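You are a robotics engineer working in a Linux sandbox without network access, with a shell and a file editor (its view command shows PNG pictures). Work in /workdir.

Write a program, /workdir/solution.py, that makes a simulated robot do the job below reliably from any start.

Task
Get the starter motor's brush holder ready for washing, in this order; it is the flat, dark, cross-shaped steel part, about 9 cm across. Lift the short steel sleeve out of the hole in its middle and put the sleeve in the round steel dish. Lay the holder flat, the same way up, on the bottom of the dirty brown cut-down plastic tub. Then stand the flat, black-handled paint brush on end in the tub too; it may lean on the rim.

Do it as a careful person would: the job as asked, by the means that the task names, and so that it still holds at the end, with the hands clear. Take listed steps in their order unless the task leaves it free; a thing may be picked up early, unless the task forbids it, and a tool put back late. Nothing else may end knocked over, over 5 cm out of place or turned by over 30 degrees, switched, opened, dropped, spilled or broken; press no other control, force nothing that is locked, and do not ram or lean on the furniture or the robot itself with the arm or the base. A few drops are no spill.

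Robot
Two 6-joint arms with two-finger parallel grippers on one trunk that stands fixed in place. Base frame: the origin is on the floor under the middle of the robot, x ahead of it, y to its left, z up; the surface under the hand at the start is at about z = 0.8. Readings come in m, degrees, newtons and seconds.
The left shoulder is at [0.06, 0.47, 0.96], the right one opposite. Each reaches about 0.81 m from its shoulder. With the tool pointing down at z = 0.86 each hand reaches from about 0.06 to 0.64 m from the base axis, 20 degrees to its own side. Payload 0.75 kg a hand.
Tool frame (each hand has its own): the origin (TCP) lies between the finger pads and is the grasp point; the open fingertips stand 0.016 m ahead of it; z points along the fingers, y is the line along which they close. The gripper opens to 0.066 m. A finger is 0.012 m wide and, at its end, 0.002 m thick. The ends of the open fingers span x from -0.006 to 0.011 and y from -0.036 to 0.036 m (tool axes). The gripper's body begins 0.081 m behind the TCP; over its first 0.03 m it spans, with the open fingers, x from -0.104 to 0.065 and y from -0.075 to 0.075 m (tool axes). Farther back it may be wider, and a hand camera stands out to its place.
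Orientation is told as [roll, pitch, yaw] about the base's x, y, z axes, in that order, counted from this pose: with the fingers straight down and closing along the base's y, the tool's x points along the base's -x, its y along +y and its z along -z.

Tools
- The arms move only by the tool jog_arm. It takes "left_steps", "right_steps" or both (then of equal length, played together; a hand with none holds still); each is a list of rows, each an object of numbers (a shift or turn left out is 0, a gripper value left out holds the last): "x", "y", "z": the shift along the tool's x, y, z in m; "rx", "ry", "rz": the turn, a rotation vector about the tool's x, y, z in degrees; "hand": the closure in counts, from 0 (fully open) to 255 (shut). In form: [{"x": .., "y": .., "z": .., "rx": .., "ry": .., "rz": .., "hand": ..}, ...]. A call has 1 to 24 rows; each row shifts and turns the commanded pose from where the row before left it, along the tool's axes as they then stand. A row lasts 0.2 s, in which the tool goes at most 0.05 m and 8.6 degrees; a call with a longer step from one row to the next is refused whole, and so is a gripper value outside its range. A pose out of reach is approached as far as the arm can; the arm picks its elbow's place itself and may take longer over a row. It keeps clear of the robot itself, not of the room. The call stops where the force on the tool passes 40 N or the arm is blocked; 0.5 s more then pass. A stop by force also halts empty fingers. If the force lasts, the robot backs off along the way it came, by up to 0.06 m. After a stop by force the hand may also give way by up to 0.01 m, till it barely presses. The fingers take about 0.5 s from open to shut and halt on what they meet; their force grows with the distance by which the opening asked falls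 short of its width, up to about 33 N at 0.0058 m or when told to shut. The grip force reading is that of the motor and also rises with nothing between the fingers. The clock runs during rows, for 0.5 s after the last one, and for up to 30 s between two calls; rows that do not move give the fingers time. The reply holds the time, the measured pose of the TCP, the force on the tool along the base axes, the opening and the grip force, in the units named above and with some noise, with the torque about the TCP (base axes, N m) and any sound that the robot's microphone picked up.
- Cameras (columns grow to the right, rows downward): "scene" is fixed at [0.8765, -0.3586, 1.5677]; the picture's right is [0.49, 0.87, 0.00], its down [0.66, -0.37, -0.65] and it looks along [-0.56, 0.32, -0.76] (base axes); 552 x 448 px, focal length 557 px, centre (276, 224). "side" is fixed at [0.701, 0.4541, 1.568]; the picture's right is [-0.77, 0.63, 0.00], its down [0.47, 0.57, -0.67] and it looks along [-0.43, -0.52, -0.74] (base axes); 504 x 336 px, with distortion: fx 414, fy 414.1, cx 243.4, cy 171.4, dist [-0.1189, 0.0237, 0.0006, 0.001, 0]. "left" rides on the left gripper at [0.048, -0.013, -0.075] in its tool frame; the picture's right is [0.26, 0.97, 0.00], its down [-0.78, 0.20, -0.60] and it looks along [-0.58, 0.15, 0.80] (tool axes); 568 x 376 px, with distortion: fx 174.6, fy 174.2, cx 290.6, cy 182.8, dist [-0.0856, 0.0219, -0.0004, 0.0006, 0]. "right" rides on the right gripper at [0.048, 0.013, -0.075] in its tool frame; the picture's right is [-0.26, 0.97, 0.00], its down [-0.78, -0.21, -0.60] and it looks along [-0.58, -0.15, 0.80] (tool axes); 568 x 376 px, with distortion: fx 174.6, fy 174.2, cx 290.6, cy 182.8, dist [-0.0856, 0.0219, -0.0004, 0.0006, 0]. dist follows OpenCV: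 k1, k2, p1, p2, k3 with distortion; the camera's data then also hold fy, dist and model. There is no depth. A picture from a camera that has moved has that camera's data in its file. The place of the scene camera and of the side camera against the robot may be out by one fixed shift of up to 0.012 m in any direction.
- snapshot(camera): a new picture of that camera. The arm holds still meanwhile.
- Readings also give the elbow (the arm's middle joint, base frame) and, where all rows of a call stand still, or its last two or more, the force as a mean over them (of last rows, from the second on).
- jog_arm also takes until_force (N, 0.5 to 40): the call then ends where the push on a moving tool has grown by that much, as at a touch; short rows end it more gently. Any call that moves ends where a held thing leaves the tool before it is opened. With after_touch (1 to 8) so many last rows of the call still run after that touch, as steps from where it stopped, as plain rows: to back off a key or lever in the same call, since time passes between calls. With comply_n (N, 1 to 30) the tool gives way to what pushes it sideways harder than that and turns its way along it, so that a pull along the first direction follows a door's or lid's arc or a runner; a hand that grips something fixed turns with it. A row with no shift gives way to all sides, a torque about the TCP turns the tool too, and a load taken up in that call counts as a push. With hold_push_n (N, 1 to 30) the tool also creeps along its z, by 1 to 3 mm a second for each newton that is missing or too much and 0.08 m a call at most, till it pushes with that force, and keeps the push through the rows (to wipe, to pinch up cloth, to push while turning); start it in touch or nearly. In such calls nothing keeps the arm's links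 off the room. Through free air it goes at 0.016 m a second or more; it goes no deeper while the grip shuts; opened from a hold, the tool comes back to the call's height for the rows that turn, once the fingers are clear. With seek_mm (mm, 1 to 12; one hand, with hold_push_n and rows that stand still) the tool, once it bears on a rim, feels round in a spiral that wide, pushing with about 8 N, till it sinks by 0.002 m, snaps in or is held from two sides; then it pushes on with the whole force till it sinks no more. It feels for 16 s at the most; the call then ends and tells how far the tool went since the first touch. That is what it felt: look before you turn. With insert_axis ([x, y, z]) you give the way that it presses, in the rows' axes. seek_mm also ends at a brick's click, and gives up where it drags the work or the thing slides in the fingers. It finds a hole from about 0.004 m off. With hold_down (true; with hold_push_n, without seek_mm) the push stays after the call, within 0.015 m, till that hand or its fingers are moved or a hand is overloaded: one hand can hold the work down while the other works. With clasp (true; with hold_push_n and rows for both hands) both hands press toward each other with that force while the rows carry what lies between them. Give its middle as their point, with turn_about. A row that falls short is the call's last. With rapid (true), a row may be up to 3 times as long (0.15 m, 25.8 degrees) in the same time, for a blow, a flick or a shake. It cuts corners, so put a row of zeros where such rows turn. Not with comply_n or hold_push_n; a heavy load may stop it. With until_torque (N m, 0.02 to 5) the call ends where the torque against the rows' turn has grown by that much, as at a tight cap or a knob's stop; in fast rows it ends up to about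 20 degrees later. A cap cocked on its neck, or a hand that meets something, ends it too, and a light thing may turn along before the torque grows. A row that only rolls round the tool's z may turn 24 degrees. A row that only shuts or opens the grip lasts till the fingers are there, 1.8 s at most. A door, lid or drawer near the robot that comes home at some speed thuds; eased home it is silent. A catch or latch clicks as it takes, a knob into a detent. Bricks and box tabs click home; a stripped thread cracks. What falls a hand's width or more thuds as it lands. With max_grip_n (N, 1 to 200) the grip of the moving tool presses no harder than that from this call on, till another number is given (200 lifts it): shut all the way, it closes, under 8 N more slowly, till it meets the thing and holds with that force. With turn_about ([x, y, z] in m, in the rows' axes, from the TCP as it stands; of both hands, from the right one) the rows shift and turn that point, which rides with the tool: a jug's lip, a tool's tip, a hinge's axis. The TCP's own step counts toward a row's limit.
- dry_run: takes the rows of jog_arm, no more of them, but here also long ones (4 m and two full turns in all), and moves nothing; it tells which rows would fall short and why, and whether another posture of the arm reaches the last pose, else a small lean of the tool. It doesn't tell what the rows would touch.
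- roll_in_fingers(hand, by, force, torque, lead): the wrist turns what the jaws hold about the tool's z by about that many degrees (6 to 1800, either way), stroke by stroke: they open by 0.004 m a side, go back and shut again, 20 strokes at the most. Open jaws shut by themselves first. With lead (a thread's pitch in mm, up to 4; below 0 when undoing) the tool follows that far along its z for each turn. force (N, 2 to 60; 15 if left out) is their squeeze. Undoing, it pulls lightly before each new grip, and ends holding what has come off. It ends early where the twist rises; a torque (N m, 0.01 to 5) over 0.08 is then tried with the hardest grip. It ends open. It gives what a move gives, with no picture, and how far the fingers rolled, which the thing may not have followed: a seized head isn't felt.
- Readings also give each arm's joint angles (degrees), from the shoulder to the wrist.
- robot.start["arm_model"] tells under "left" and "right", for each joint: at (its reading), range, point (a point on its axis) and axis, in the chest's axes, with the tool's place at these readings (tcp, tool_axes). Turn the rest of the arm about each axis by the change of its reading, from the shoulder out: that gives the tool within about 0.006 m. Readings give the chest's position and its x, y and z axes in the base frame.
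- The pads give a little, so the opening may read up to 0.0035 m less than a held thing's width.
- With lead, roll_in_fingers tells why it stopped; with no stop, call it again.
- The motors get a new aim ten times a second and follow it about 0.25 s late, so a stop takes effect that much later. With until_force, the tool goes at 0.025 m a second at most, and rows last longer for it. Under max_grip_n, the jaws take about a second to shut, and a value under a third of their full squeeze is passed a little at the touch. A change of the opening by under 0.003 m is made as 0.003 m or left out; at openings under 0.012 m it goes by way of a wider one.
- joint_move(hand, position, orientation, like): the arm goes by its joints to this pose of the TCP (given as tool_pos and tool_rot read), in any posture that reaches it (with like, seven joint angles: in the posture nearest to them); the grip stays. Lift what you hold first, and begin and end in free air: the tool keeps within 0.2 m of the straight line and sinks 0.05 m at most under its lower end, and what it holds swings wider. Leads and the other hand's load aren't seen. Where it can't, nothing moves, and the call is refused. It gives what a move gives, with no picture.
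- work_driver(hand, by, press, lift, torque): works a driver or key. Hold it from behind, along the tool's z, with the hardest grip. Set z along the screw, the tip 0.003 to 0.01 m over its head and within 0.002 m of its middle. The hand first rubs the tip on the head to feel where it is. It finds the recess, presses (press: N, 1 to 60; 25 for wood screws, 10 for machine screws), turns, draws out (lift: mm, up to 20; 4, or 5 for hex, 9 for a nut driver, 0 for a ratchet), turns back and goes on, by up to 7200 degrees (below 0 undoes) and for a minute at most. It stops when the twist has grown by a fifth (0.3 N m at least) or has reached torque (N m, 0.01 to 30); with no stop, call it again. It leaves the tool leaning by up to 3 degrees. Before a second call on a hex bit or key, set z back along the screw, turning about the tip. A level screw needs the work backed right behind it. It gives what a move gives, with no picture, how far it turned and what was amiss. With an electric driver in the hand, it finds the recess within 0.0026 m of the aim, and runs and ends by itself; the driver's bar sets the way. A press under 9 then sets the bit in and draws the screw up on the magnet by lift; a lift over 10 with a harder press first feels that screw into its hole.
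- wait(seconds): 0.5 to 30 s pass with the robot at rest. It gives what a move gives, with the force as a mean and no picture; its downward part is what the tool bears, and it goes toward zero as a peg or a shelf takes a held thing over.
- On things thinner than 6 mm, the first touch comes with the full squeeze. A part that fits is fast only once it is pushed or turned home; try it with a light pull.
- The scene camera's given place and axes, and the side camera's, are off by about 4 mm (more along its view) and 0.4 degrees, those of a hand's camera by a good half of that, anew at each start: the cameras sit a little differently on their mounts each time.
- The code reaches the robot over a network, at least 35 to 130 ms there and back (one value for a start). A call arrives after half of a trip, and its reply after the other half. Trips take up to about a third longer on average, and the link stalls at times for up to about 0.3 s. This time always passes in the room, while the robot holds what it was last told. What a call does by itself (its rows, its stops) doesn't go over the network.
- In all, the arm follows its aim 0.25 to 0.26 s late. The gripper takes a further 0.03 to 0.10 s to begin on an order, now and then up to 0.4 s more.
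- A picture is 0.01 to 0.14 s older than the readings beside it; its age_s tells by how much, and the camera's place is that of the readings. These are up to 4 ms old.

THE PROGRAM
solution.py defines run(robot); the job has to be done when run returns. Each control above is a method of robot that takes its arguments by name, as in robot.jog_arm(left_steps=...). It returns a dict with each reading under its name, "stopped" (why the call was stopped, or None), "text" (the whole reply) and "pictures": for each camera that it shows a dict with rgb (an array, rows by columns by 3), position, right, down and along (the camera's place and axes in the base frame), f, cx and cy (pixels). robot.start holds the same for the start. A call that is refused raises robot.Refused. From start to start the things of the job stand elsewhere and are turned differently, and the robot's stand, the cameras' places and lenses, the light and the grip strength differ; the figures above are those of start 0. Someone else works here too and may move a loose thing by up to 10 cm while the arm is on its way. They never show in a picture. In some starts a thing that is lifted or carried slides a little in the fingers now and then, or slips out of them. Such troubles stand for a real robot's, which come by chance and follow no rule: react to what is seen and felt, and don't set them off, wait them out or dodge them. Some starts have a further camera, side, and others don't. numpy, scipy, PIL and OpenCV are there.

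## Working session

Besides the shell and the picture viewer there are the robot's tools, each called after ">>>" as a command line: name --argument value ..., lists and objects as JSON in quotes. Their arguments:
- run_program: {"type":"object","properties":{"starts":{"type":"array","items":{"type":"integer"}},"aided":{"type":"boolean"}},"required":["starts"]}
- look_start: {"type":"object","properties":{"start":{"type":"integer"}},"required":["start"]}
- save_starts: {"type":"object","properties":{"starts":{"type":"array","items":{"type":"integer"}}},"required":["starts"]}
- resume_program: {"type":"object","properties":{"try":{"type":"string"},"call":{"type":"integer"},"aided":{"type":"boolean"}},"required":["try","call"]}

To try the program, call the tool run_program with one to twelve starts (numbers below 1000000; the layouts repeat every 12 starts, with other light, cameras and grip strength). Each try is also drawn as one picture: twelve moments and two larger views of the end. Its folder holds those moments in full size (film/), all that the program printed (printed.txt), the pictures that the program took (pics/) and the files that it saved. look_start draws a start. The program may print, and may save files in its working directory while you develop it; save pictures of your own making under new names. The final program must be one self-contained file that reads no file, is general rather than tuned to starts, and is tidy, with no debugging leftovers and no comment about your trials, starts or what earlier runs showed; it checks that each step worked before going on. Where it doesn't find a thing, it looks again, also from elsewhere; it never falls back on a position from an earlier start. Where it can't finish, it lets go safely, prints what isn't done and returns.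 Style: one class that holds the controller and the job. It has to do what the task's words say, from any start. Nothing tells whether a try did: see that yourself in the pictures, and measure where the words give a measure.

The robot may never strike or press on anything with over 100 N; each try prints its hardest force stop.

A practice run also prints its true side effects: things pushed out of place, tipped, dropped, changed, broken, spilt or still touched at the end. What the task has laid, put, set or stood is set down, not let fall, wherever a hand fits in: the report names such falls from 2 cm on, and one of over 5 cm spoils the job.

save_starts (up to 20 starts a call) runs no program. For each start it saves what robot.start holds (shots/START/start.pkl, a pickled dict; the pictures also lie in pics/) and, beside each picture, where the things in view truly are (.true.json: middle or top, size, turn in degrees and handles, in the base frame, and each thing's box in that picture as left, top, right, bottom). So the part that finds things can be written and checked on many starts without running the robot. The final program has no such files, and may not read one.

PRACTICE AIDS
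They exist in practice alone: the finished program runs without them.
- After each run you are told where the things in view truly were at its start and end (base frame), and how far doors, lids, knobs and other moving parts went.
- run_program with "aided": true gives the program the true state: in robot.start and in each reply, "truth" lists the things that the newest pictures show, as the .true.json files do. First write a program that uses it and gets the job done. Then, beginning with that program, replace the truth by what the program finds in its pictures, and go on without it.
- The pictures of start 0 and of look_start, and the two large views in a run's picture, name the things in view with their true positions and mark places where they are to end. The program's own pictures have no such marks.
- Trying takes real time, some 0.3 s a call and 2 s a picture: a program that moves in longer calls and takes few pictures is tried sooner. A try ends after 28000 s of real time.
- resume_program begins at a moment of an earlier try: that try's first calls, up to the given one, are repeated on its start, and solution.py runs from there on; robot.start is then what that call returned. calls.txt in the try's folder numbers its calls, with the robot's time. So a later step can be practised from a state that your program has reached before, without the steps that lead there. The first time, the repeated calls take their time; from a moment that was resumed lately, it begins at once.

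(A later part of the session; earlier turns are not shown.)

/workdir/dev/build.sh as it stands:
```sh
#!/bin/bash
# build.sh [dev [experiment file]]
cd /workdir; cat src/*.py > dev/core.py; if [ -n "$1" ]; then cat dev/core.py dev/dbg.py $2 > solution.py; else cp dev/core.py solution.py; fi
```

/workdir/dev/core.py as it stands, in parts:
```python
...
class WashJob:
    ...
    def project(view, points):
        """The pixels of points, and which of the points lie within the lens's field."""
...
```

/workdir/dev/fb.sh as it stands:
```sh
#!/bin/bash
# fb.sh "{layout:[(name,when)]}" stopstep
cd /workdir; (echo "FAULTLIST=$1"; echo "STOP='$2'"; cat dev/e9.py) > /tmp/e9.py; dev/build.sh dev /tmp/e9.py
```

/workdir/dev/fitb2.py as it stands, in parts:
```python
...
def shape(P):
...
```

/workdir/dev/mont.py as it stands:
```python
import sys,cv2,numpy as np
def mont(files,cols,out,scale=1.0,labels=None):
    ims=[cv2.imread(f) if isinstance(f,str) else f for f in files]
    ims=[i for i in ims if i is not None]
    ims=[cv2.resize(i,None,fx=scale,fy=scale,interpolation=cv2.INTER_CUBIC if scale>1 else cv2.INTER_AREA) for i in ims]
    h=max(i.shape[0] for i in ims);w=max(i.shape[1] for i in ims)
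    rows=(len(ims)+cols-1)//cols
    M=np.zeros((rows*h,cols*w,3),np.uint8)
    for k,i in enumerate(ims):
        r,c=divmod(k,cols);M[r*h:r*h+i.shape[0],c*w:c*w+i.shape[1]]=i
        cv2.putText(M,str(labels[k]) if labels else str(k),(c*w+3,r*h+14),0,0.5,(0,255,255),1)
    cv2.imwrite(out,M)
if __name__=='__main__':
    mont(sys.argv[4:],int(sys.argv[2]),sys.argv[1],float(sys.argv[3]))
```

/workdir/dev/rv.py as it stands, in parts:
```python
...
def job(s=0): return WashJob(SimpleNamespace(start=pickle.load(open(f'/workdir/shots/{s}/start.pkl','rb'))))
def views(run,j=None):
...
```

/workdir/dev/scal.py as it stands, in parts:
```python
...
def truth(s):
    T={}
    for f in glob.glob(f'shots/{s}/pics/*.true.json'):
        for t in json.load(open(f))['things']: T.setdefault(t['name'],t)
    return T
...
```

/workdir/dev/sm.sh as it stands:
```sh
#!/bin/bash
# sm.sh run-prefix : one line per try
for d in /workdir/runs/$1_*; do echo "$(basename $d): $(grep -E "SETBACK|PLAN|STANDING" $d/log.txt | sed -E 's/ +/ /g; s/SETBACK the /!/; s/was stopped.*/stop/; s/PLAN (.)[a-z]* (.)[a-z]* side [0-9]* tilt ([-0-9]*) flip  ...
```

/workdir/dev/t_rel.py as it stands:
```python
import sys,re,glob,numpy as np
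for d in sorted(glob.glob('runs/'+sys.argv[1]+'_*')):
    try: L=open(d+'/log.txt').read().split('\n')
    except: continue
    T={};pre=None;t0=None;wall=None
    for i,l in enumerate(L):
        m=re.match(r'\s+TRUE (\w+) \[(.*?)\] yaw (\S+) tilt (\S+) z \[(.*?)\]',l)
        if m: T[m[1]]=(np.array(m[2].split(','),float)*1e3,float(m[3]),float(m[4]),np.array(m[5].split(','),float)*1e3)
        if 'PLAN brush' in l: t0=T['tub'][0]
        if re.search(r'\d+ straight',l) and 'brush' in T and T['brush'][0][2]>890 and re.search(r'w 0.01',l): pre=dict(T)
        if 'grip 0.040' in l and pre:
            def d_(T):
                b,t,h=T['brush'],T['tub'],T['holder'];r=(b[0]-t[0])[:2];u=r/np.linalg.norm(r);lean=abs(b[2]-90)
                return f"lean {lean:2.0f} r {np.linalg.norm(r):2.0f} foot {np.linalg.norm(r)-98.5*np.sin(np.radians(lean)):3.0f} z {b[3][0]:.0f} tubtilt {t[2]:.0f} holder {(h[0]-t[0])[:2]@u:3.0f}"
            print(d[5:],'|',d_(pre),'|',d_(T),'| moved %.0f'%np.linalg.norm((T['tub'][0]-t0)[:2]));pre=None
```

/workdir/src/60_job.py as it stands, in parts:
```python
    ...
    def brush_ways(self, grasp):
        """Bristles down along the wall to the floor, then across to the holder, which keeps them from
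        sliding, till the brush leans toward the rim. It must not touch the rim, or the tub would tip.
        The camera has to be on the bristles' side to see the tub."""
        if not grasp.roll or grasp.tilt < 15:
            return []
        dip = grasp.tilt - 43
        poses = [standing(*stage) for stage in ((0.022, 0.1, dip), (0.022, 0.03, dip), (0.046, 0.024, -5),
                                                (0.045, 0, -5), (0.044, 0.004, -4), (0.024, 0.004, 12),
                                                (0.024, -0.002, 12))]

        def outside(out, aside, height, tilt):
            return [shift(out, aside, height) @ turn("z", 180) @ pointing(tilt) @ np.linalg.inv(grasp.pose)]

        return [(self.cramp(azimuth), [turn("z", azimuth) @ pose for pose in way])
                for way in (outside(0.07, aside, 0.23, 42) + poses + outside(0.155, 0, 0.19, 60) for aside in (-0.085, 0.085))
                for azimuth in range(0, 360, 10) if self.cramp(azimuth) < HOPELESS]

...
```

>>> run_program --starts '[63,65,66,68,69,71]' --aided true

```text
start 63: the program ran to its end; ended at 152 s after 76 calls; force stops 0; side effects: none; picture: runs/017_start63/film.png
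truly, at the start (base frame, m): keeper sleeve middle [0.36, -0.05, 0.809], turned -90.0 degrees; dish top [0.436, 0.213, 0.814], turned 16.0 degrees; brush holder middle [0.36, -0.05, 0.806], turned -90.0 degrees; wash tub top [0.5, -0.03, 0.804], turned -90.0 degrees; paint brush middle [0.313, -0.278, 0.806], turned -156.0 degrees; cut-down tub middle [0.5, -0.03, 0.837], turned -90.0 degrees; steel parts dish middle [0.436, 0.213, 0.821], turned 16.0 degrees
truly, at the end (base frame, m): keeper sleeve middle [0.437, 0.212, 0.823], turned -59.0 degrees; dish top [0.436, 0.213, 0.814], turned 16.0 degrees; brush holder middle [0.508, -0.028, 0.81], turned -59.0 degrees; wash tub top [0.501, -0.033, 0.804], turned -91.0 degrees; paint brush middle [0.492, -0.08, 0.902], turned 78.0 degrees; cut-down tub middle [0.501, -0.033, 0.837], turned -91.0 degrees; steel parts dish middle [0.436, 0.213, 0.821], turned 16.0 degrees; tester switch middle [0.618, 0.482, 0.824], turned to -17.9 degrees (shut -18.0, open 18.0); carbon brush middle [0.628, -0.308, 0.811], turned -80.0 degrees; scrap of emery cloth middle [0.612, -0.215, 0.806], its own corners [[0.596, -0.172, 0.805], [0.592, -0.257, 0.807], [0.629, -0.258, 0.806], [0.632, -0.174, 0.807]], 94% lying open; carbon brush middle [0.64, -0.272, 0.811], turned 10.0 degrees
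truly, parts that move: centre plate turns from 0 (shut) to 360 (open) degrees: 0 at the start, 0 to 0 on the way, 0 at the end; shift fork turns from 0 (shut) to 22 (open) degrees: -0 at the start, -0 to -0 on the way, -0 at the end; drive pinion slides from 0 (shut) to 15 (open) mm: -0 at the start, -0 to -0 on the way, -0 at the end; tester switch turns from -18 (shut) to 18 (open) degrees: -17.9 at the start, -17.9 to -17.9 on the way, -17.9 at the end; spring coil slides from 0 (shut) to 5 (open) mm: 0 at the start, 0 to 0 on the way, 0 at the end; spray trigger turns from 0 (shut) to 16 (open) degrees: -0 at the start, -0 to -0 on the way, -0 at the end

start 65: the program ran to its end; ended at 171 s after 82 calls; force stops 0; side effects: none; picture: runs/017_start65/film.png
truly, at the start (base frame, m): keeper sleeve middle [0.36, -0.1, 0.809], turned -90.0 degrees; dish top [0.352, 0.123, 0.814], turned -78.0 degrees; brush holder middle [0.36, -0.1, 0.806], turned -90.0 degrees; wash tub top [0.5, -0.08, 0.804], turned -90.0 degrees; paint brush middle [0.441, -0.352, 0.806], turned 62.0 degrees; cut-down tub middle [0.5, -0.08, 0.837], turned -90.0 degrees; steel parts dish middle [0.352, 0.123, 0.821], turned -78.0 degrees; scrap of emery cloth middle [0.612, -0.265, 0.806], its own corners [[0.596, -0.222, 0.805], [0.592, -0.307, 0.807], [0.629, -0.308, 0.806], [0.632, -0.224, 0.807]], 94% lying open; starter armature middle [0.691, -0.16, 0.834], turned -131.0 degrees; carbon brush middle [0.64, -0.322, 0.811], turned 10.0 degrees; carbon brush middle [0.628, -0.358, 0.811], turned -80.0 degrees; solenoid plunger middle [0.671, -0.255, 0.813], turned -80.0 degrees; shift fork middle [0.717, -0.139, 0.868], turned to -0.0 degrees (shut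 0.0, open 22.0); centre plate middle [0.707, -0.141, 0.839], turned to 0.0 degrees (shut 0.0, open 360.0); taped carton middle [0.655, -0.037, 0.818], turned -89.0 degrees; rubber ring middle [0.722, -0.233, 0.806], turned -90.0 degrees
truly, at the end (base frame, m): keeper sleeve middle [0.351, 0.124, 0.823], turned -78.0 degrees; dish top [0.352, 0.123, 0.814], turned -78.0 degrees; brush holder middle [0.516, -0.075, 0.81], turned -80.0 degrees; wash tub top [0.503, -0.078, 0.804], turned -89.0 degrees; paint brush middle [0.455, -0.067, 0.902], turned 8.0 degrees; cut-down tub middle [0.503, -0.078, 0.837], turned -89.0 degrees; steel parts dish middle [0.352, 0.123, 0.821], turned -78.0 degrees; carbon brush middle [0.628, -0.358, 0.811], turned -80.0 degrees; scrap of emery cloth middle [0.612, -0.265, 0.806], its own corners [[0.596, -0.222, 0.805], [0.592, -0.307, 0.807], [0.629, -0.308, 0.806], [0.632, -0.224, 0.807]], 94% lying open; carbon brush middle [0.64, -0.322, 0.811], turned 10.0 degrees
truly, parts that move: shift fork turns from 0 (shut) to 22 (open) degrees: -0 at the start, -0 to -0 on the way, -0 at the end; centre plate turns from 0 (shut) to 360 (open) degrees: 0 at the start, 0 to 0 on the way, 0 at the end; drive pinion slides from 0 (shut) to 15 (open) mm: -0 at the start, -0 to -0 on the way, -0 at the end; spring coil slides from 0 (shut) to 5 (open) mm: 0 at the start, 0 to 0 on the way, 0 at the end; spray trigger turns from 0 (shut) to 16 (open) degrees: -0 at the start, -0 to -0 on the way, -0 at the end
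Setback: the holder has been moved.

start 66: the program ran to its end; ended at 387 s after 184 calls; force stops 0; side effects: none; picture: runs/017_start66/film.png
truly, at the start (base frame, m): keeper sleeve middle [0.36, -0.05, 0.809], turned -90.0 degrees; dish top [0.34, 0.155, 0.814], turned 54.0 degrees; brush holder middle [0.36, -0.05, 0.806], turned -90.0 degrees; wash tub top [0.5, -0.03, 0.804], turned -90.0 degrees; paint brush middle [0.361, -0.272, 0.806], turned 32.0 degrees; cut-down tub middle [0.5, -0.03, 0.837], turned -90.0 degrees; steel parts dish middle [0.34, 0.155, 0.821], turned 54.0 degrees; scrap of emery cloth middle [0.612, -0.215, 0.806], its own corners [[0.596, -0.172, 0.805], [0.592, -0.257, 0.807], [0.629, -0.258, 0.806], [0.632, -0.174, 0.807]], 94% lying open
truly, at the end (base frame, m): keeper sleeve middle [0.338, 0.154, 0.823], turned -81.0 degrees; dish top [0.34, 0.155, 0.814], turned 54.0 degrees; brush holder middle [0.499, -0.024, 0.81], turned -64.0 degrees; paint brush middle [0.476, -0.085, 0.9], turned 79.0 degrees; cut-down tub middle [0.492, -0.036, 0.837], turned -88.0 degrees; steel parts dish middle [0.34, 0.155, 0.821], turned 54.0 degrees; tester switch middle [0.618, 0.482, 0.824], turned to -17.9 degrees (shut -18.0, open 18.0); carbon brush middle [0.628, -0.308, 0.811], turned -80.0 degrees; scrap of emery cloth middle [0.612, -0.215, 0.806], its own corners [[0.596, -0.172, 0.805], [0.592, -0.257, 0.807], [0.629, -0.258, 0.806], [0.632, -0.174, 0.807]], 94% lying open; carbon brush middle [0.64, -0.272, 0.811], turned 10.0 degrees
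truly, parts that move: centre plate turns from 0 (shut) to 360 (open) degrees: 0 at the start, 0 to 0 on the way, 0 at the end; shift fork turns from 0 (shut) to 22 (open) degrees: -0 at the start, -0 to -0 on the way, -0 at the end; drive pinion slides from 0 (shut) to 15 (open) mm: -0 at the start, -0 to -0 on the way, -0 at the end; tester switch turns from -18 (shut) to 18 (open) degrees: -17.9 at the start, -17.9 to -17.9 on the way, -17.9 at the end; spring coil slides from 0 (shut) to 5 (open) mm: 0 at the start, 0 to 0 on the way, 0 at the end
Setback: the holder is not where it was.
Setback: the right arm was stopped: stopped in row 4 (right hand): the held thing left the tool; the commanded pose is now the measured one.
Setback: the holder slipped out of the fingers.
Setback: the brush has to be taken in another grasp.
Setback: the brush was not seen in its place.
Setback: the brush has to be taken in another grasp.

start 68: the program ran to its end; ended at 154 s after 76 calls; force stops 0; side effects: none; picture: runs/017_start68/film.png
truly, at the start (base frame, m): keeper sleeve middle [0.46, 0.0, 0.809], turned -90.0 degrees; dish top [0.525, 0.21, 0.814], turned -122.0 degrees; brush holder middle [0.46, 0.0, 0.806], turned -90.0 degrees; wash tub top [0.584, -0.056, 0.804], turned -9.0 degrees; paint brush middle [0.469, -0.268, 0.806], turned -174.0 degrees; cut-down tub middle [0.584, -0.056, 0.837], turned -9.0 degrees; steel parts dish middle [0.525, 0.21, 0.821], turned -122.0 degrees
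truly, at the end (base frame, m): keeper sleeve middle [0.524, 0.208, 0.823], turned -56.0 degrees; dish top [0.525, 0.21, 0.814], turned -122.0 degrees; brush holder middle [0.587, -0.044, 0.81], turned -69.0 degrees; wash tub top [0.578, -0.055, 0.804], turned -14.0 degrees; paint brush middle [0.552, -0.097, 0.901], turned 77.0 degrees; cut-down tub middle [0.578, -0.055, 0.837], turned -14.0 degrees; steel parts dish middle [0.525, 0.21, 0.821], turned -122.0 degrees
truly, parts that move: centre plate turns from 0 (shut) to 360 (open) degrees: 0 at the start, 0 to 0 on the way, 0 at the end; shift fork turns from 0 (shut) to 22 (open) degrees: -0 at the start, -0 to -0 on the way, -0 at the end; drive pinion slides from 0 (shut) to 15 (open) mm: -0 at the start, -0 to -0 on the way, -0 at the end; spring coil slides from 0 (shut) to 5 (open) mm: 0 at the start, 0 to 0 on the way, 0 at the end

start 69: the program ran to its end; ended at 158 s after 76 calls; force stops 0; side effects: none; picture: runs/017_start69/film.png
truly, at the start (base frame, m): keeper sleeve middle [0.41, -0.05, 0.809], turned -90.0 degrees; dish top [0.517, 0.22, 0.814], turned -38.0 degrees; brush holder middle [0.41, -0.05, 0.806], turned -90.0 degrees; wash tub top [0.55, -0.03, 0.804], turned -90.0 degrees; paint brush middle [0.432, -0.306, 0.806], turned -42.0 degrees; cut-down tub middle [0.55, -0.03, 0.837], turned -90.0 degrees; steel parts dish middle [0.517, 0.22, 0.821], turned -38.0 degrees; scrap of emery cloth middle [0.662, -0.215, 0.806], its own corners [[0.646, -0.172, 0.805], [0.642, -0.257, 0.807], [0.679, -0.258, 0.806], [0.682, -0.174, 0.807]], 94% lying open; carbon brush middle [0.678, -0.308, 0.811], turned -80.0 degrees; carbon brush middle [0.69,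 -0.272, 0.811], turned 10.0 degrees; starter armature middle [0.741, -0.11, 0.834], turned -131.0 degrees; solenoid plunger middle [0.722, -0.205, 0.813], turned -80.0 degrees
truly, at the end (base frame, m): keeper sleeve middle [0.516, 0.218, 0.823], turned -60.0 degrees; dish top [0.517, 0.22, 0.814], turned -38.0 degrees; brush holder middle [0.553, -0.016, 0.81], turned -66.0 degrees; wash tub top [0.548, -0.03, 0.804], turned -91.0 degrees; paint brush middle [0.524, -0.07, 0.901], turned 72.0 degrees; cut-down tub middle [0.548, -0.03, 0.837], turned -91.0 degrees; steel parts dish middle [0.517, 0.22, 0.821], turned -38.0 degrees; tester switch middle [0.668, 0.482, 0.824], turned to -17.9 degrees (shut -18.0, open 18.0)
truly, parts that move: centre plate turns from 0 (shut) to 360 (open) degrees: 0 at the start, 0 to 0 on the way, 0 at the end; shift fork turns from 0 (shut) to 22 (open) degrees: -0 at the start, -0 to -0 on the way, -0 at the end; drive pinion slides from 0 (shut) to 15 (open) mm: -0 at the start, -0 to -0 on the way, -0 at the end; tester switch turns from -18 (shut) to 18 (open) degrees: -17.9 at the start, -17.9 to -17.9 on the way, -17.9 at the end; spring coil slides from 0 (shut) to 5 (open) mm: 0 at the start, 0 to 0 on the way, 0 at the end

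start 71: the program ran to its end; ended at 199 s after 96 calls; force stops 0; side effects: none; picture: runs/017_start71/film.png
truly, at the start (base frame, m): keeper sleeve middle [0.41, 0.0, 0.809], turned -90.0 degrees; dish top [0.345, 0.269, 0.814], turned 178.0 degrees; brush holder middle [0.41, 0.0, 0.806], turned -90.0 degrees; wash tub top [0.55, 0.02, 0.804], turned -90.0 degrees; paint brush middle [0.386, -0.168, 0.806], turned -55.0 degrees; cut-down tub middle [0.55, 0.02, 0.837], turned -90.0 degrees; steel parts dish middle [0.345, 0.269, 0.821], turned 178.0 degrees
truly, at the end (base frame, m): keeper sleeve middle [0.343, 0.267, 0.823], turned -81.0 degrees; dish top [0.345, 0.269, 0.814], turned 178.0 degrees; brush holder middle [0.567, 0.009, 0.81], turned -124.0 degrees; wash tub top [0.555, 0.013, 0.804], turned -93.0 degrees; paint brush middle [0.508, -0.003, 0.901], turned 16.0 degrees; cut-down tub middle [0.555, 0.013, 0.837], turned -93.0 degrees; steel parts dish middle [0.345, 0.269, 0.821], turned 178.0 degrees
truly, parts that move: centre plate turns from 0 (shut) to 360 (open) degrees: 0 at the start, 0 to 0 on the way, 0 at the end; shift fork turns from 0 (shut) to 22 (open) degrees: -0 at the start, -0 to -0 on the way, -0 at the end; drive pinion slides from 0 (shut) to 15 (open) mm: -0 at the start, -0 to -0 on the way, -0 at the end; tester switch turns from -18 (shut) to 18 (open) degrees: -17.9 at the start, -17.9 to -17.9 on the way, -17.9 at the end; spring coil slides from 0 (shut) to 5 (open) mm: 0 at the start, 0 to 0 on the way, 0 at the end; spray trigger turns from 0 (shut) to 16 (open) degrees: -0 at the start, -0 to -0 on the way, -0 at the end
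Setback: the left arm was stopped: stopped in row 6 (left hand): the held thing left the tool; the commanded pose is now the measured one.
Setback: the holder slipped out of the fingers.
```

```bash
cd /workdir && dev/sm.sh 017 330; python dev/t_rel.py 017; grep -n "PLAN brush" runs/017_start66/log.txt; awk '/PLAN brush/{n++} n==2' runs/017_start66/log.txt | sed -E 's/ +/ /g; s/ q \[[^]]*\]//' | cut -c1-140 | sed -n 20,62p
```

```text
017_start63: sl20f0(0.02,0.00);hr30f1(0.01,0.07);br35f1(0.02,0.30);L13q1.36;
017_start65: sl28f0(0.07,0.01);hr26f1(0.01,0.02);!holder has been moved;hr26f1(0.01,0.02);br35f1(0.08,0.55);L17q1.44;
017_start66: sl20f0(0.06,0.00);hr30f1(0.01,0.14);!holder is not where it was;hr30f1(0.01,0.05);!right arm stop;!holder slipped out of the fingers;hr30f1(0.01,0.05);br17f0(0.12,inf);!brush has to be taken in another grasp;br35f1(0.17,0.27);L56q1.50;L51q1.35;L50q1.50;L10q0.81;!brush was not seen in its place;L8q0.79;L57q1.35;L52q1.29;br8f0(0.4
017_start68: sl28f0(0.07,0.01);hr30f1(0.41,2.40);br26f1(0.95,1.17);L12q1.35;
017_start69: sl28f0(0.03,0.01);hr30f1(0.01,1.07);br35f1(0.03,0.46);L18q1.37;
017_start71: sl20f0(0.01,0.01);hl30f1(0.02,6.60);!left arm stop;!holder slipped out of the fingers;hl30f1(0.06,2.19);br35f1(0.01,2.06);L14q1.26;
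017_start63 | lean  9 r 47 foot  31 z 804 tubtilt 0 holder  -8 | lean  9 r 47 foot  31 z 804 tubtilt 0 holder  -8 | moved 4
017_start65 | lean 11 r 47 foot  28 z 805 tubtilt 0 holder -13 | lean 12 r 48 foot  28 z 803 tubtilt 0 holder -13 | moved 0
017_start66 | lean  4 r 39 foot  32 z 803 tubtilt 0 holder -11 | lean 53 r 32 foot -46 z 801 tubtilt 0 holder  11 | moved 11
017_start66 | lean 46 r 51 foot -20 z 893 tubtilt 0 holder  11 | lean 89 r 152 foot  54 z 798 tubtilt 0 holder -11 | moved 3
017_start66 | lean 15 r 48 foot  23 z 804 tubtilt 0 holder -13 | lean 18 r 52 foot  21 z 803 tubtilt 0 holder -13 | moved 2
017_start68 | lean 11 r 43 foot  24 z 803 tubtilt 0 holder -14 | lean 16 r 50 foot  23 z 802 tubtilt 0 holder -14 | moved 4
017_start69 | lean 15 r 46 foot  21 z 804 tubtilt 0 holder -14 | lean 15 r 46 foot  21 z 804 tubtilt 0 holder -14 | moved 2
017_start71 | lean 14 r 49 foot  25 z 804 tubtilt 0 holder -10 | lean 14 r 49 foot  25 z 804 tubtilt 0 holder -10 | moved 4
167:PLAN brush right side 0 tilt 17 flip 0 pick 0.12 place inf
192:PLAN brush right side 0 tilt 35 flip 1 pick 0.17 place 0.27
277:PLAN brush right side 0 tilt 8 flip 0 pick 0.49 place inf
304:PLAN brush right side 0 tilt 35 flip 1 pick 0.05 place 0.28
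112 look right
 find tub r0.03 0.89/0.98 [493.2 -25.6 796.1] yaw -0.4 slope 1.2 next [1.31] 0.1s
 NOTE foot r 138.0 z 93.9 az -135 lean -14.2 | centre err [4.2 0.3 8.4] lean err -0.2
 TRUE brush [0.491, -0.036, 0.991] yaw -102.0 tilt 82 z [0.893, 1.09]
113 straight r t229 at [ 493. -31. 1035.] err [-2.7 0.9 -1.9] [-0.3 0.3 0.7] F [-19.5, -12.3, -7.0] w 0.0134 
 TRUE brush [0.49, -0.036, 0.918] yaw -95.0 tilt 83 z [0.819, 1.017]
114 straight r t232 at [491. -30. 967.] err [-3.7 0.5 -0.6] [-0.9 0.3 0.1] F [3.5, 2.5, 6.0] w 0.0134 
115 look right
 find tub r0.03 0.91/0.92 [492.8 -29.2 804.9] yaw -0.4 slope 3.3 next [1.57, 1.38] 0.1s
 NOTE foot r 21.4 z 19.5 az -116 lean -5.4 | centre err [ 0.3 -1.7 3.5] lean err 1.6
 TRUE holder [0.503, -0.024, 0.81] yaw -61.0 tilt 0 z [0.804, 0.817]
 TRUE brush [0.491, -0.064, 0.923] yaw -104.0 tilt 83 z [0.824, 1.021]
 TRUE tub [0.497, -0.034, 0.837] yaw -87.0 tilt 0 z [0.8, 0.874]
116 straight r t235 at [493. -58. 972.] err [-2. 0.2 -0.1] [-0.1 0.2 -0.2] F [14.7, 11.5, -2.2] w 0.0134 
 NOTE foot r 46.6 z 23.9 az -102 lean -5.2 | centre err [-2.4 -6.7 3. ] lean err 1.8
 TRUE brush [0.491, -0.063, 0.902] yaw -105.0 tilt 82 z [0.803, 1.0]
 TRUE tub [0.496, -0.036, 0.837] yaw -87.0 tilt 0 z [0.8, 0.874]
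117 straight r t238 at [494. -55. 951.] err [-0.6 2.7 8.4] [ 0.3 -1. 0.1] F [8.5, 5.4, 10.2] w 0.0134 
 NOTE foot r 40.3 z 3.2 az -101 lean -4.0 | centre err [-1.9 -5.6 3.5] lean err 4.0
 TRUE holder [0.502, -0.028, 0.81] yaw -61.0 tilt 0 z [0.804, 0.817]
 TRUE brush [0.491, -0.066, 0.908] yaw -103.0 tilt 82 z [0.81, 1.006]
 TRUE tub [0.495, -0.038, 0.837] yaw -86.0 tilt 0 z [0.8, 0.874]
118 straight r t239 at [493. -58. 957.] err [-1.2 1.1 1.8] [ 0.2 0.1 -0.4] F [1.6, 2.0, -8.5] w 0.0134 
 NOTE foot r 43.5 z 9.2 az -101 lean -4.1 | centre err [-3.6 -7.7 3.5] lean err 3.9
 TRUE brush [0.488, -0.076, 0.902] yaw 92.0 tilt 94 z [0.803, 1.001]
119 straight r t241 at [490. -75. 958.] err [-0.3 1.9 4.1] [ 0. -0.6 0.2] F [6.2, 3.1, 7.7] w 0.0134 
 NOTE foot r 21.0 z 11.9 az -103 lean 12.6 | centre err [-1.4 -3.7 10. ] lean err 8.6
120 straight r t243 at [490. -75. 958.] err [-0.1 2.2 10.1] [ 0.3 -1.4 0.1] F [7.6, 6.2, 10.2] w 0.0134 
 NOTE foot r 19.0 z 12.3 az -102 lean 13.4 | centre err [-1.3 -3. 10.1] lean err 9.4
 TRUE brush [0.499, -0.006, 0.866] yaw -108.0 tilt 37 z [0.801, 0.93]
122 grip 0.040 r t247 at [490. -75. 957.] err [-0.1 -0.4 -0.6] [-0. 0.2 0.1] F [10.3, 3.9, -2.1] w 0.0403 
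123 straight r t249 at [ 478. -129. 981.] err [-2.7 0.7 -0.3] [-0.2 0.4 0. ] F [15.1, 7.5, -3.9] w 0.0403 
124 straight r t251 at [ 475. -177. 1003.] err [ 0.1 -0.6 -0.2] [ 0.1 -0.3 0.2] F [-1.4, 1.8, -8.2] w 0.0403 
125 look right
 find tub r0.03 0.67/0.92 [485.8 -35.6 813.9] yaw -0.4 slope 2.4 next [] 0.1s
 STANDING lean 56.9 q 1.50 centre [ 2.6 34.6 63.8]
126 swing r t255 at [ 494. -151. 1004.] err [ 0.9 -2. 0.8] [0.3 0.1 0. ] F [-19.3, -9.9, -6.1] w 0.0661 
127 look right
 find tub r0.03 0.79/0.91 [483.6 -40.4 807.4] yaw -0.4 slope 2.6 next [0.93] 0.1s
 STANDING lean 51.5 q 1.35 centre [ 3.7 35. 64.3]
128 swing r t260 at [ 379. -81. 1001.] err [-2.3 0.2 1.3] [ 0.2 -0.5 -0.1] F [7.1, 16.9, 2.2] w 0.0661 
129 look right
 find tub r0.03 0.80/0.97 [498.8 -55.1 799.8] yaw -0.4 slope 0.4 next [0.94] 0.1s
```

```bash
cd /workdir && python - <<'E'
p='src/60_job.py';s=open(p).read()
s=s.replace("(0.024, 0.004, 12),","(0.021, 0.004, 13),").replace("(0.024, -0.002, 12))]","(0.021, -0.002, 13))]")
open(p,'w').write(s)
E
dev/fb.sh "{0:[('sleeve','low')],1:[('sleeve','lift')],2:[('sleeve','carry')],3:[('sleeve','over')],4:[('sleeve','carry')],5:[('sleeve','low')]}" holder
```

```text
(no output)
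```

>>> run_program --starts '[72,73,74,75,76,77]' --aided true

```text
start 72: the program ran to its end; ended at 85 s after 44 calls; force stops 0; side effects: none; picture: runs/018_start72/film.png
truly, at the start (base frame, m): keeper sleeve middle [0.41, -0.05, 0.809], turned -90.0 degrees; dish top [0.421, 0.183, 0.814], turned -64.0 degrees; brush holder middle [0.41, -0.05, 0.806], turned -90.0 degrees; wash tub top [0.55, -0.03, 0.804], turned -90.0 degrees; paint brush middle [0.438, -0.294, 0.806], turned -6.0 degrees; cut-down tub middle [0.55, -0.03, 0.837], turned -90.0 degrees; steel parts dish middle [0.421, 0.183, 0.821], turned -64.0 degrees; scrap of emery cloth middle [0.662, -0.215, 0.806], its own corners [[0.646, -0.172, 0.805], [0.642, -0.257, 0.807], [0.679, -0.258, 0.806], [0.682, -0.174, 0.807]], 94% lying open; carbon brush middle [0.678, -0.308, 0.811], turned -80.0 degrees; carbon brush middle [0.69, -0.272, 0.811], turned 10.0 degrees; solenoid plunger middle [0.722, -0.205, 0.813], turned -80.0 degrees
truly, at the end (base frame, m): keeper sleeve middle [0.422, 0.179, 0.823], turned -80.0 degrees; dish top [0.421, 0.183, 0.814], turned -64.0 degrees; brush holder middle [0.409, -0.049, 0.806], turned -89.0 degrees; wash tub top [0.55, -0.03, 0.804], turned -90.0 degrees; paint brush middle [0.438, -0.294, 0.806], turned -6.0 degrees; cut-down tub middle [0.55, -0.03, 0.837], turned -90.0 degrees; steel parts dish middle [0.421, 0.183, 0.821], turned -64.0 degrees; taped carton middle [0.705, 0.013, 0.818], turned -89.0 degrees; spotted rag middle [0.754, 0.14, 0.807], its own corners [[0.652, 0.25, 0.801], [0.653, 0.043, 0.801], [0.852, 0.052, 0.801], [0.861, 0.228, 0.801]], 74% lying open; tester switch middle [0.668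, 0.482, 0.824], turned to -17.9 degrees (shut -18.0, open 18.0); centre plate middle [0.757, -0.091, 0.839], turned to 0.0 degrees (shut 0.0, open 360.0); shift fork middle [0.767, -0.088, 0.868], turned to -0.0 degrees (shut 0.0, open 22.0); starter armature middle [0.741, -0.11, 0.834], turned -131.0 degrees; drive pinion middle [0.777, -0.067, 0.834], slid to -0.0 (shut 0.0, open 0.015)
truly, parts that move: centre plate turns from 0 (shut) to 360 (open) degrees: 0 at the start, 0 to 0 on the way, 0 at the end; shift fork turns from 0 (shut) to 22 (open) degrees: -0 at the start, -0 to -0 on the way, -0 at the end; drive pinion slides from 0 (shut) to 15 (open) mm: -0 at the start, -0 to -0 on the way, -0 at the end; tester switch turns from -18 (shut) to 18 (open) degrees: -17.9 at the start, -17.9 to -17.9 on the way, -17.9 at the end
Setback: the sleeve slipped out of the fingers.

start 73: the program ran to its end; ended at 158 s after 87 calls; force stops 0; side effects: keeper was dropped, not set down; keeper sleeve was let fall 6 cm into its place; picture: runs/018_start73/film.png
truly, at the start (base frame, m): keeper sleeve middle [0.41, -0.1, 0.809], turned -90.0 degrees; dish top [0.46, 0.146, 0.814], turned -27.0 degrees; brush holder middle [0.41, -0.1, 0.806], turned -90.0 degrees; wash tub top [0.532, -0.088, 0.804], turned -91.0 degrees; paint brush middle [0.525, -0.328, 0.806], turned 136.0 degrees; cut-down tub middle [0.532, -0.088, 0.837], turned -91.0 degrees; steel parts dish middle [0.46, 0.146, 0.821], turned -27.0 degrees
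truly, at the end (base frame, m): keeper sleeve middle [0.411, -0.094, 0.815], turned 180.0 degrees; dish top [0.46, 0.146, 0.814], turned -27.0 degrees; brush holder middle [0.41, -0.1, 0.806], turned -90.0 degrees; wash tub top [0.532, -0.088, 0.804], turned -91.0 degrees; paint brush middle [0.525, -0.328, 0.806], turned 136.0 degrees; cut-down tub middle [0.532, -0.088, 0.837], turned -91.0 degrees; steel parts dish middle [0.46, 0.146, 0.821], turned -27.0 degrees; tester switch middle [0.668, 0.432, 0.824], turned to -17.9 degrees (shut -18.0, open 18.0)
truly, parts that move: centre plate turns from 0 (shut) to 360 (open) degrees: 0 at the start, 0 to 0 on the way, 0 at the end; shift fork turns from 0 (shut) to 22 (open) degrees: -0 at the start, -0 to -0 on the way, -0 at the end; drive pinion slides from 0 (shut) to 15 (open) mm: -0 at the start, -0 to -0 on the way, -0 at the end; tester switch turns from -18 (shut) to 18 (open) degrees: -17.9 at the start, -17.9 to -17.9 on the way, -17.9 at the end; plier handle turns from 0 (shut) to 42 (open) degrees: 24.1 at the start, 24.1 to 24.1 on the way, 24.1 at the end; spring coil slides from 0 (shut) to 5 (open) mm: 0 at the start, 0 to 0 on the way, 0 at the end
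Setback: the sleeve slipped out of the fingers.
Setback: the sleeve was not found.
Setback: the sleeve has been moved.
Setback: the sleeve is not where it was.
Setback: the sleeve has been moved.
Setback: neither hand can get at the sleeve.
Setback: neither hand can get at the sleeve.
Setback: neither hand can get at the sleeve.
Not done: the sleeve is not in its place in the dish.
Not done: the holder is not in its place in the tub.
Not done: the brush is not in its place in the tub.

start 74: the program ran to its end; ended at 105 s after 54 calls; force stops 0; side effects: keeper sleeve was let fall 4 cm into its place; picture: runs/018_start74/film.png
truly, at the start (base frame, m): keeper sleeve middle [0.36, -0.1, 0.809], turned -90.0 degrees; dish top [0.332, 0.104, 0.814], turned -26.0 degrees; brush holder middle [0.36, -0.1, 0.806], turned -90.0 degrees; wash tub top [0.5, -0.08, 0.804], turned -90.0 degrees; paint brush middle [0.349, -0.359, 0.806], turned 153.0 degrees; cut-down tub middle [0.5, -0.08, 0.837], turned -90.0 degrees; steel parts dish middle [0.332, 0.104, 0.821], turned -26.0 degrees; scrap of emery cloth middle [0.612, -0.265, 0.806], its own corners [[0.596, -0.222, 0.805], [0.592, -0.307, 0.807], [0.629, -0.308, 0.806], [0.632, -0.224, 0.807]], 94% lying open; carbon brush middle [0.628, -0.358, 0.811], turned -80.0 degrees; carbon brush middle [0.64, -0.322, 0.811], turned 10.0 degrees; solenoid plunger middle [0.671, -0.255, 0.813], turned -80.0 degrees; starter armature middle [0.691, -0.16, 0.834], turned -131.0 degrees; shift fork middle [0.717, -0.139, 0.868], turned to -0.0 degrees (shut 0.0, open 22.0); shaft cap middle [0.734, -0.27, 0.811], turned -90.0 degrees; rubber ring middle [0.722, -0.233, 0.806], turned -90.0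 degrees; centre plate middle [0.707, -0.141, 0.839], turned to 0.0 degrees (shut 0.0, open 360.0)
truly, at the end (base frame, m): keeper sleeve middle [0.34, -0.031, 0.815], turned -16.0 degrees; dish top [0.332, 0.104, 0.814], turned -26.0 degrees; brush holder middle [0.36, -0.101, 0.806], turned -90.0 degrees; wash tub top [0.5, -0.08, 0.804], turned -90.0 degrees; paint brush middle [0.349, -0.359, 0.806], turned 153.0 degrees; cut-down tub middle [0.5, -0.08, 0.837], turned -90.0 degrees; steel parts dish middle [0.332, 0.104, 0.821], turned -26.0 degrees; tester switch middle [0.618, 0.432, 0.824], turned to -17.9 degrees (shut -18.0, open 18.0); carbon brush middle [0.628, -0.358, 0.811], turned -80.0 degrees; scrap of emery cloth middle [0.612, -0.265, 0.806], its own corners [[0.596, -0.222, 0.805], [0.592, -0.307, 0.807], [0.629, -0.308, 0.806], [0.632, -0.224, 0.807]], 94% lying open; carbon brush middle [0.64, -0.322, 0.811], turned 10.0 degrees; new carbon brush middle [0.62, 0.57, 0.807], turned -50.0 degrees
truly, parts that move: shift fork turns from 0 (shut) to 22 (open) degrees: -0 at the start, -0 to -0 on the way, -0 at the end; centre plate turns from 0 (shut) to 360 (open) degrees: 0 at the start, 0 to 0 on the way, 0 at the end; tester switch turns from -18 (shut) to 18 (open) degrees: -17.9 at the start, -17.9 to -17.9 on the way, -17.9 at the end; drive pinion slides from 0 (shut) to 15 (open) mm: -0 at the start, -0 to -0 on the way, -0 at the end; spring coil slides from 0 (shut) to 5 (open) mm: 0 at the start, 0 to 0 on the way, 0 at the end
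Setback: the sleeve slipped out of the fingers.
Setback: the sleeve is not where it was.
Setback: the sleeve has been moved.
Setback: the sleeve has been moved.
Setback: neither hand can get at the sleeve.
Setback: neither hand can get at the sleeve.
Setback: neither hand can get at the sleeve.
Setback: neither hand can get at the sleeve.
Not done: the sleeve is not in its place in the dish.
Not done: the holder is not in its place in the tub.
Not done: the brush is not in its place in the tub.

start 75: the program ran to its end; ended at 49 s after 21 calls; force stops 0; side effects: keeper sleeve was let fall 4 cm into its place; picture: runs/018_start75/film.png
truly, at the start (base frame, m): keeper sleeve middle [0.36, -0.05, 0.809], turned -90.0 degrees; dish top [0.436, 0.213, 0.814], turned 16.0 degrees; brush holder middle [0.36, -0.05, 0.806], turned -90.0 degrees; wash tub top [0.5, -0.03, 0.804], turned -90.0 degrees; paint brush middle [0.313, -0.278, 0.806], turned -156.0 degrees; cut-down tub middle [0.5, -0.03, 0.837], turned -90.0 degrees; steel parts dish middle [0.436, 0.213, 0.821], turned 16.0 degrees; scrap of emery cloth middle [0.612, -0.215, 0.806], its own corners [[0.596, -0.172, 0.805], [0.592, -0.257, 0.807], [0.629, -0.258, 0.806], [0.632, -0.174, 0.807]], 94% lying open; carbon brush middle [0.628, -0.308, 0.811], turned -80.0 degrees; carbon brush middle [0.64, -0.272, 0.811], turned 10.0 degrees; starter armature middle [0.691, -0.11, 0.834], turned -131.0 degrees; solenoid plunger middle [0.672, -0.205, 0.813], turned -80.0 degrees; shift fork middle [0.717, -0.089, 0.868], turned to -0.0 degrees (shut 0.0, open 22.0); centre plate middle [0.707, -0.091, 0.839], turned to 0.0 degrees (shut 0.0, open 360.0)
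truly, at the end (base frame, m): keeper sleeve middle [0.426, 0.216, 0.823], turned -59.0 degrees; dish top [0.436, 0.213, 0.814], turned 16.0 degrees; brush holder middle [0.361, -0.049, 0.806], turned -91.0 degrees; wash tub top [0.5, -0.03, 0.804], turned -90.0 degrees; paint brush middle [0.313, -0.278, 0.806], turned -156.0 degrees; cut-down tub middle [0.5, -0.03, 0.837], turned -90.0 degrees; steel parts dish middle [0.436, 0.213, 0.821], turned 16.0 degrees; spotted rag middle [0.704, 0.14, 0.807], its own corners [[0.602, 0.25, 0.801], [0.603, 0.043, 0.801], [0.802, 0.052, 0.801], [0.811, 0.228, 0.801]], 74% lying open; taped carton middle [0.655, 0.013, 0.818], turned -89.0 degrees; carbon brush middle [0.628, -0.308, 0.811], turned -80.0 degrees; grease brush middle [0.803, 0.304, 0.803], turned 2.0 degrees; shift fork middle [0.717, -0.089, 0.868], turned to -0.0 degrees (shut 0.0, open 22.0); drive pinion middle [0.727, -0.068, 0.834], slid to -0.0 (shut 0.0, open 0.015); centre plate middle [0.707, -0.091, 0.839], turned to 0.0 degrees (shut 0.0, open 360.0); grease tin middle [0.8, 0.38, 0.817], turned -90.0 degrees; scrap of emery cloth middle [0.612, -0.215, 0.806], its own corners [[0.596, -0.172, 0.805], [0.592, -0.257, 0.807], [0.629, -0.258, 0.806], [0.632, -0.174, 0.807]], 94% lying open
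truly, parts that move: shift fork turns from 0 (shut) to 22 (open) degrees: -0 at the start, -0 to -0 on the way, -0 at the end; centre plate turns from 0 (shut) to 360 (open) degrees: 0 at the start, 0 to 0 on the way, 0 at the end; drive pinion slides from 0 (shut) to 15 (open) mm: -0 at the start, -0 to -0 on the way, -0 at the end
Setback: the sleeve slipped out of the fingers.

start 76: the program ran to its end; ended at 85 s after 45 calls; force stops 0; side effects: none; picture: runs/018_start76/film.png
truly, at the start (base frame, m): keeper sleeve middle [0.41, 0.0, 0.809], turned -90.0 degrees; dish top [0.383, 0.245, 0.814], turned 50.0 degrees; brush holder middle [0.41, 0.0, 0.806], turned -90.0 degrees; wash tub top [0.55, 0.02, 0.804], turned -90.0 degrees; paint brush middle [0.496, -0.145, 0.806], turned -24.0 degrees; cut-down tub middle [0.55, 0.02, 0.837], turned -90.0 degrees; steel parts dish middle [0.383, 0.245, 0.821], turned 50.0 degrees; scrap of emery cloth middle [0.662, -0.165, 0.806], its own corners [[0.646, -0.122, 0.805], [0.642, -0.207, 0.807], [0.679, -0.208, 0.806], [0.682, -0.124, 0.807]], 94% lying open; carbon brush middle [0.678, -0.258, 0.811], turned -80.0 degrees
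truly, at the end (base frame, m): keeper sleeve middle [0.384, 0.246, 0.823], turned -55.0 degrees; dish top [0.383, 0.245, 0.814], turned 50.0 degrees; brush holder middle [0.41, 0.002, 0.806], turned -90.0 degrees; wash tub top [0.55, 0.02, 0.804], turned -90.0 degrees; paint brush middle [0.496, -0.145, 0.806], turned -24.0 degrees; cut-down tub middle [0.55, 0.02, 0.837], turned -90.0 degrees; steel parts dish middle [0.383, 0.245, 0.821], turned 50.0 degrees; taped carton middle [0.705, 0.063, 0.818], turned -89.0 degrees; spotted rag middle [0.754, 0.19, 0.807], its own corners [[0.652, 0.3, 0.801], [0.653, 0.093, 0.801], [0.852, 0.102, 0.801], [0.861, 0.278, 0.801]], 74% lying open; tester switch middle [0.668, 0.532, 0.824], turned to -17.9 degrees (shut -18.0, open 18.0)
truly, parts that move: centre plate turns from 0 (shut) to 360 (open) degrees: 0 at the start, 0 to 0 on the way, 0 at the end; shift fork turns from 0 (shut) to 22 (open) degrees: -0 at the start, -0 to -0 on the way, -0 at the end; drive pinion slides from 0 (shut) to 15 (open) mm: -0 at the start, -0 to -0 on the way, -0 at the end; tester switch turns from -18 (shut) to 18 (open) degrees: -17.9 at the start, -17.9 to -17.9 on the way, -17.9 at the end
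Setback: the sleeve slipped out of the fingers.

start 77: the program ran to its end; ended at 160 s after 74 calls; force stops 0; side effects: none; picture: runs/018_start77/film.png
truly, at the start (base frame, m): keeper sleeve middle [0.36, -0.1, 0.809], turned -90.0 degrees; dish top [0.352, 0.123, 0.814], turned -78.0 degrees; brush holder middle [0.36, -0.1, 0.806], turned -90.0 degrees; wash tub top [0.5, -0.08, 0.804], turned -90.0 degrees; paint brush middle [0.441, -0.352, 0.806], turned 62.0 degrees; cut-down tub middle [0.5, -0.08, 0.837], turned -90.0 degrees; steel parts dish middle [0.352, 0.123, 0.821], turned -78.0 degrees
truly, at the end (base frame, m): keeper sleeve middle [0.357, -0.097, 0.815], turned -93.0 degrees; dish top [0.352, 0.123, 0.814], turned -78.0 degrees; brush holder middle [0.359, -0.099, 0.806], turned -90.0 degrees; wash tub top [0.452, -0.002, 0.804], turned -87.0 degrees; paint brush middle [0.441, -0.352, 0.806], turned 62.0 degrees; cut-down tub middle [0.452, -0.002, 0.837], turned -87.0 degrees; steel parts dish middle [0.352, 0.123, 0.821], turned -78.0 degrees; tester switch middle [0.618, 0.432, 0.824], turned to -17.9 degrees (shut -18.0, open 18.0); carbon brush middle [0.628, -0.358, 0.811], turned -80.0 degrees; scrap of emery cloth middle [0.612, -0.265, 0.806], its own corners [[0.596, -0.222, 0.805], [0.592, -0.307, 0.807], [0.629, -0.308, 0.806], [0.632, -0.224, 0.807]], 94% lying open; carbon brush middle [0.64, -0.322, 0.811], turned 10.0 degrees
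truly, parts that move: centre plate turns from 0 (shut) to 360 (open) degrees: 0 at the start, 0 to 0 on the way, 0 at the end; shift fork turns from 0 (shut) to 22 (open) degrees: -0 at the start, -0 to -0 on the way, -0 at the end; drive pinion slides from 0 (shut) to 15 (open) mm: -0 at the start, -0 to -0 on the way, -0 at the end; tester switch turns from -18 (shut) to 18 (open) degrees: -17.9 at the start, -17.9 to -17.9 on the way, -17.9 at the end; spring coil slides from 0 (shut) to 5 (open) mm: 0 at the start, 0 to 0 on the way, 0 at the end
Setback: the sleeve slipped out of the fingers.
Setback: the sleeve is not where it was.
Setback: the sleeve has been moved.
Setback: the sleeve is not where it was.
Setback: the sleeve is not where it was.
Setback: the sleeve has been moved.
Setback: the sleeve has been moved.
Setback: the sleeve is not where it was.
Not done: the sleeve is not in its place in the dish.
Not done: the holder is not in its place in the tub.
Not done: the brush is not in its place in the tub.
```

```bash
cd /workdir && for r in 73 74 77; do echo == $r; grep -E "look|find sleeve|TRUE sleeve|SETBACK" runs/018_start$r/log.txt | sed -E 's/ +/ /g; s/ next.*//; s/find sleeve //; s/ yaw [-0-9.]* slope.*//' | sed -n '/slipped/,$p' | head -34 | tr '\n' ';' | cut -c1-1100; echo; grep "TRUE sleeve" runs/018_start$r/log.txt | tail -1; done
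```

```text
== 73
SETBACK the sleeve slipped out of the fingers; 17 look left; r0.0626 0.32/0.58 [460.7 197.1 826.8]; 19 look left; r0.0626 0.25/0.56 [493.7 122. 846.6]; 21 look left; r0.0626 0.31/0.56 [434.4 108.9 809.2]; 23 look left; rall 0.49/0.50 [ 445.7 -108.1 784.7]; 26 look scene; 27 look right; 28 look left; 29 look side; rall 0.40/0.67 [ 667. -128.4 800.3]; rall 0.37/0.94 [ 718.6 -257.1 786.6]; rall 0.42/0.81 [329.9 58.7 791.8]; rall 0.44/0.72 [ 501.4 -296.1 798.5]; 31 look right; rall 0.46/0.70 [ 667.2 -360.3 799.2]; 33 look right; rall 0.63/0.78 [521.8 -81. 789.5]; 35 look right; rall 0.37/0.75 [ 705.7 -225.4 799.3]; 37 look right; rall 0.64/0.56 [ 495.9 -115.1 827.7]; 39 look right; rall 0.38/0.61 [280.7 -14.2 812.5]; 41 look right; rall 0.48/0.65 [658.1 86.6 781.8]; 44 look left; rall 0.44/0.75 [ 491.6 -229.1 797. ]; 46 look left; rall 0.50/0.69 [689.7 463.9 804.5];SETBACK the sleeve was not found;

         TRUE sleeve [0.411, -0.094, 0.815] yaw 180.0 tilt 90 z [0.799, 0.831]
== 74
SETBACK the sleeve slipped out of the fingers; 18 look right; r0.0626 0.37/0.69 [301. 123.3 811.2]; 20 look right; r0.0626 0.34/0.56 [345.6 143. 838.4]; 22 look right; r0.0626 0.33/0.63 [374.7 148.9 821.2]; 24 look right; rall 0.42/0.83 [284. 229.2 761.6]; 26 look scene; 27 look right; 28 look left; 29 look side; rall 0.59/0.59 [ 667. -214. 802.6]; rall 0.53/1.00 [ 341. -113.7 779.1]; rall 0.50/0.79 [321.5 5.8 800.1]; rall 0.48/0.67 [ 640.4 -212.7 800.3]; 31 look right; r0.03 0.46/0.56 [ 356.8 -121.9 802.4]; r0.14 0.36/0.72 [380.8 -69.6 772.6];SETBACK the sleeve is not where it was; 33 look right; r0.0626 0.34/0.39 [290.2 79.8 789. ]; 35 look right; r0.0626 0.34/0.50 [290.2 154.8 808. ]; 38 look left; r0.0626 0.38/0.58 [290.3 130.8 761.6]; 40 look left; rall 0.41/0.69 [ 334.9 -331.9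 805.9]; 42 look scene; 43 look right; 44 look left; 45 look side; rall 0.59/0.55 [ 667.1 -213.9 802.8];

         TRUE sleeve [0.34, -0.031, 0.815] yaw -16.0 tilt 90 z [0.794, 0.837]
== 77
SETBACK the sleeve slipped out of the fingers; 17 look left; r0.0626 0.30/0.53 [337.4 176.9 802.6]; 19 look left; r0.0626 0.38/0.53 [310.3 155. 797. ]; 21 look left; r0.0626 0.34/0.47 [395.9 191.2 793.9]; 23 look left; rall 0.38/0.97 [ 424.1 -284.9 812.4]; 26 look right; r0.03 0.43/0.56 [ 449.6 -298.8 807.9]; r0.14 0.49/0.56 [ 449.4 -299.6 807. ];SETBACK the sleeve is not where it was; 28 look right; r0.0626 0.35/0.50 [402.3 116.9 833.2]; 30 look right; r0.0626 0.37/0.48 [297. 93.9 816.6]; 33 look left; r0.0626 0.32/0.58 [398.8 182.7 792.4]; 36 look right; rall 0.45/0.94 [392.6 -71. 778.8]; 38 look right; r0.03 0.32/0.56 [ 394.2 -101.7 762.1]; r0.14 0.45/0.75 [347.8 -88. 812.9];SETBACK the sleeve has been moved; 41 look left; r0.03 0.33/0.53 [339.3 -90.5 799.7]; r0.14 0.51/0.50 [453.5 -20. 810.4];SETBACK the sleeve is not where it was; 43 look left; r0.0626 0.24/0.53 [389.2 109.8 801.2]; 45 look left; r0.0626 0.30/0.53 [390. 107.8 832.9]; 47 look left;

         TRUE sleeve [0.357, -0.097, 0.815] yaw -93.0 tilt 29 z [0.797, 0.833]
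```

```bash
cd /workdir && cat > dev/t_lie.py <<'E'
import sys;sys.path.insert(0,'/workdir/dev')
from rv import *
j=job();ims=[];L=[]
for run,calls in (('018_start73',(23,26,29,33)),('018_start74',(24,26,29,31)),('018_start77',(23,36,38,41))):
    for v in views(run,j):
        if v.call in calls:
            c=np.array(v.truth['sleeve']['centre']);u=j.project(v,c[None])[0][0].astype(int)
            im=cv2.copyMakeBorder((255*(v.bgr/255.)**.7).astype(np.uint8),60,60,60,60,0)[u[1]+20:u[1]+100,u[0]+20:u[0]+100]
            if im.shape[:2]!=(80,80): im=np.zeros((80,80,3),np.uint8)
            ims.append(cv2.resize(im,None,fx=3,fy=3,interpolation=cv2.INTER_CUBIC));L.append(f'{run[-2:]} {v.call} {v.camera}')
mont(ims,4,'/tmp/m.png',1,L)
E
python dev/t_lie.py
```

```text
(no output)
```

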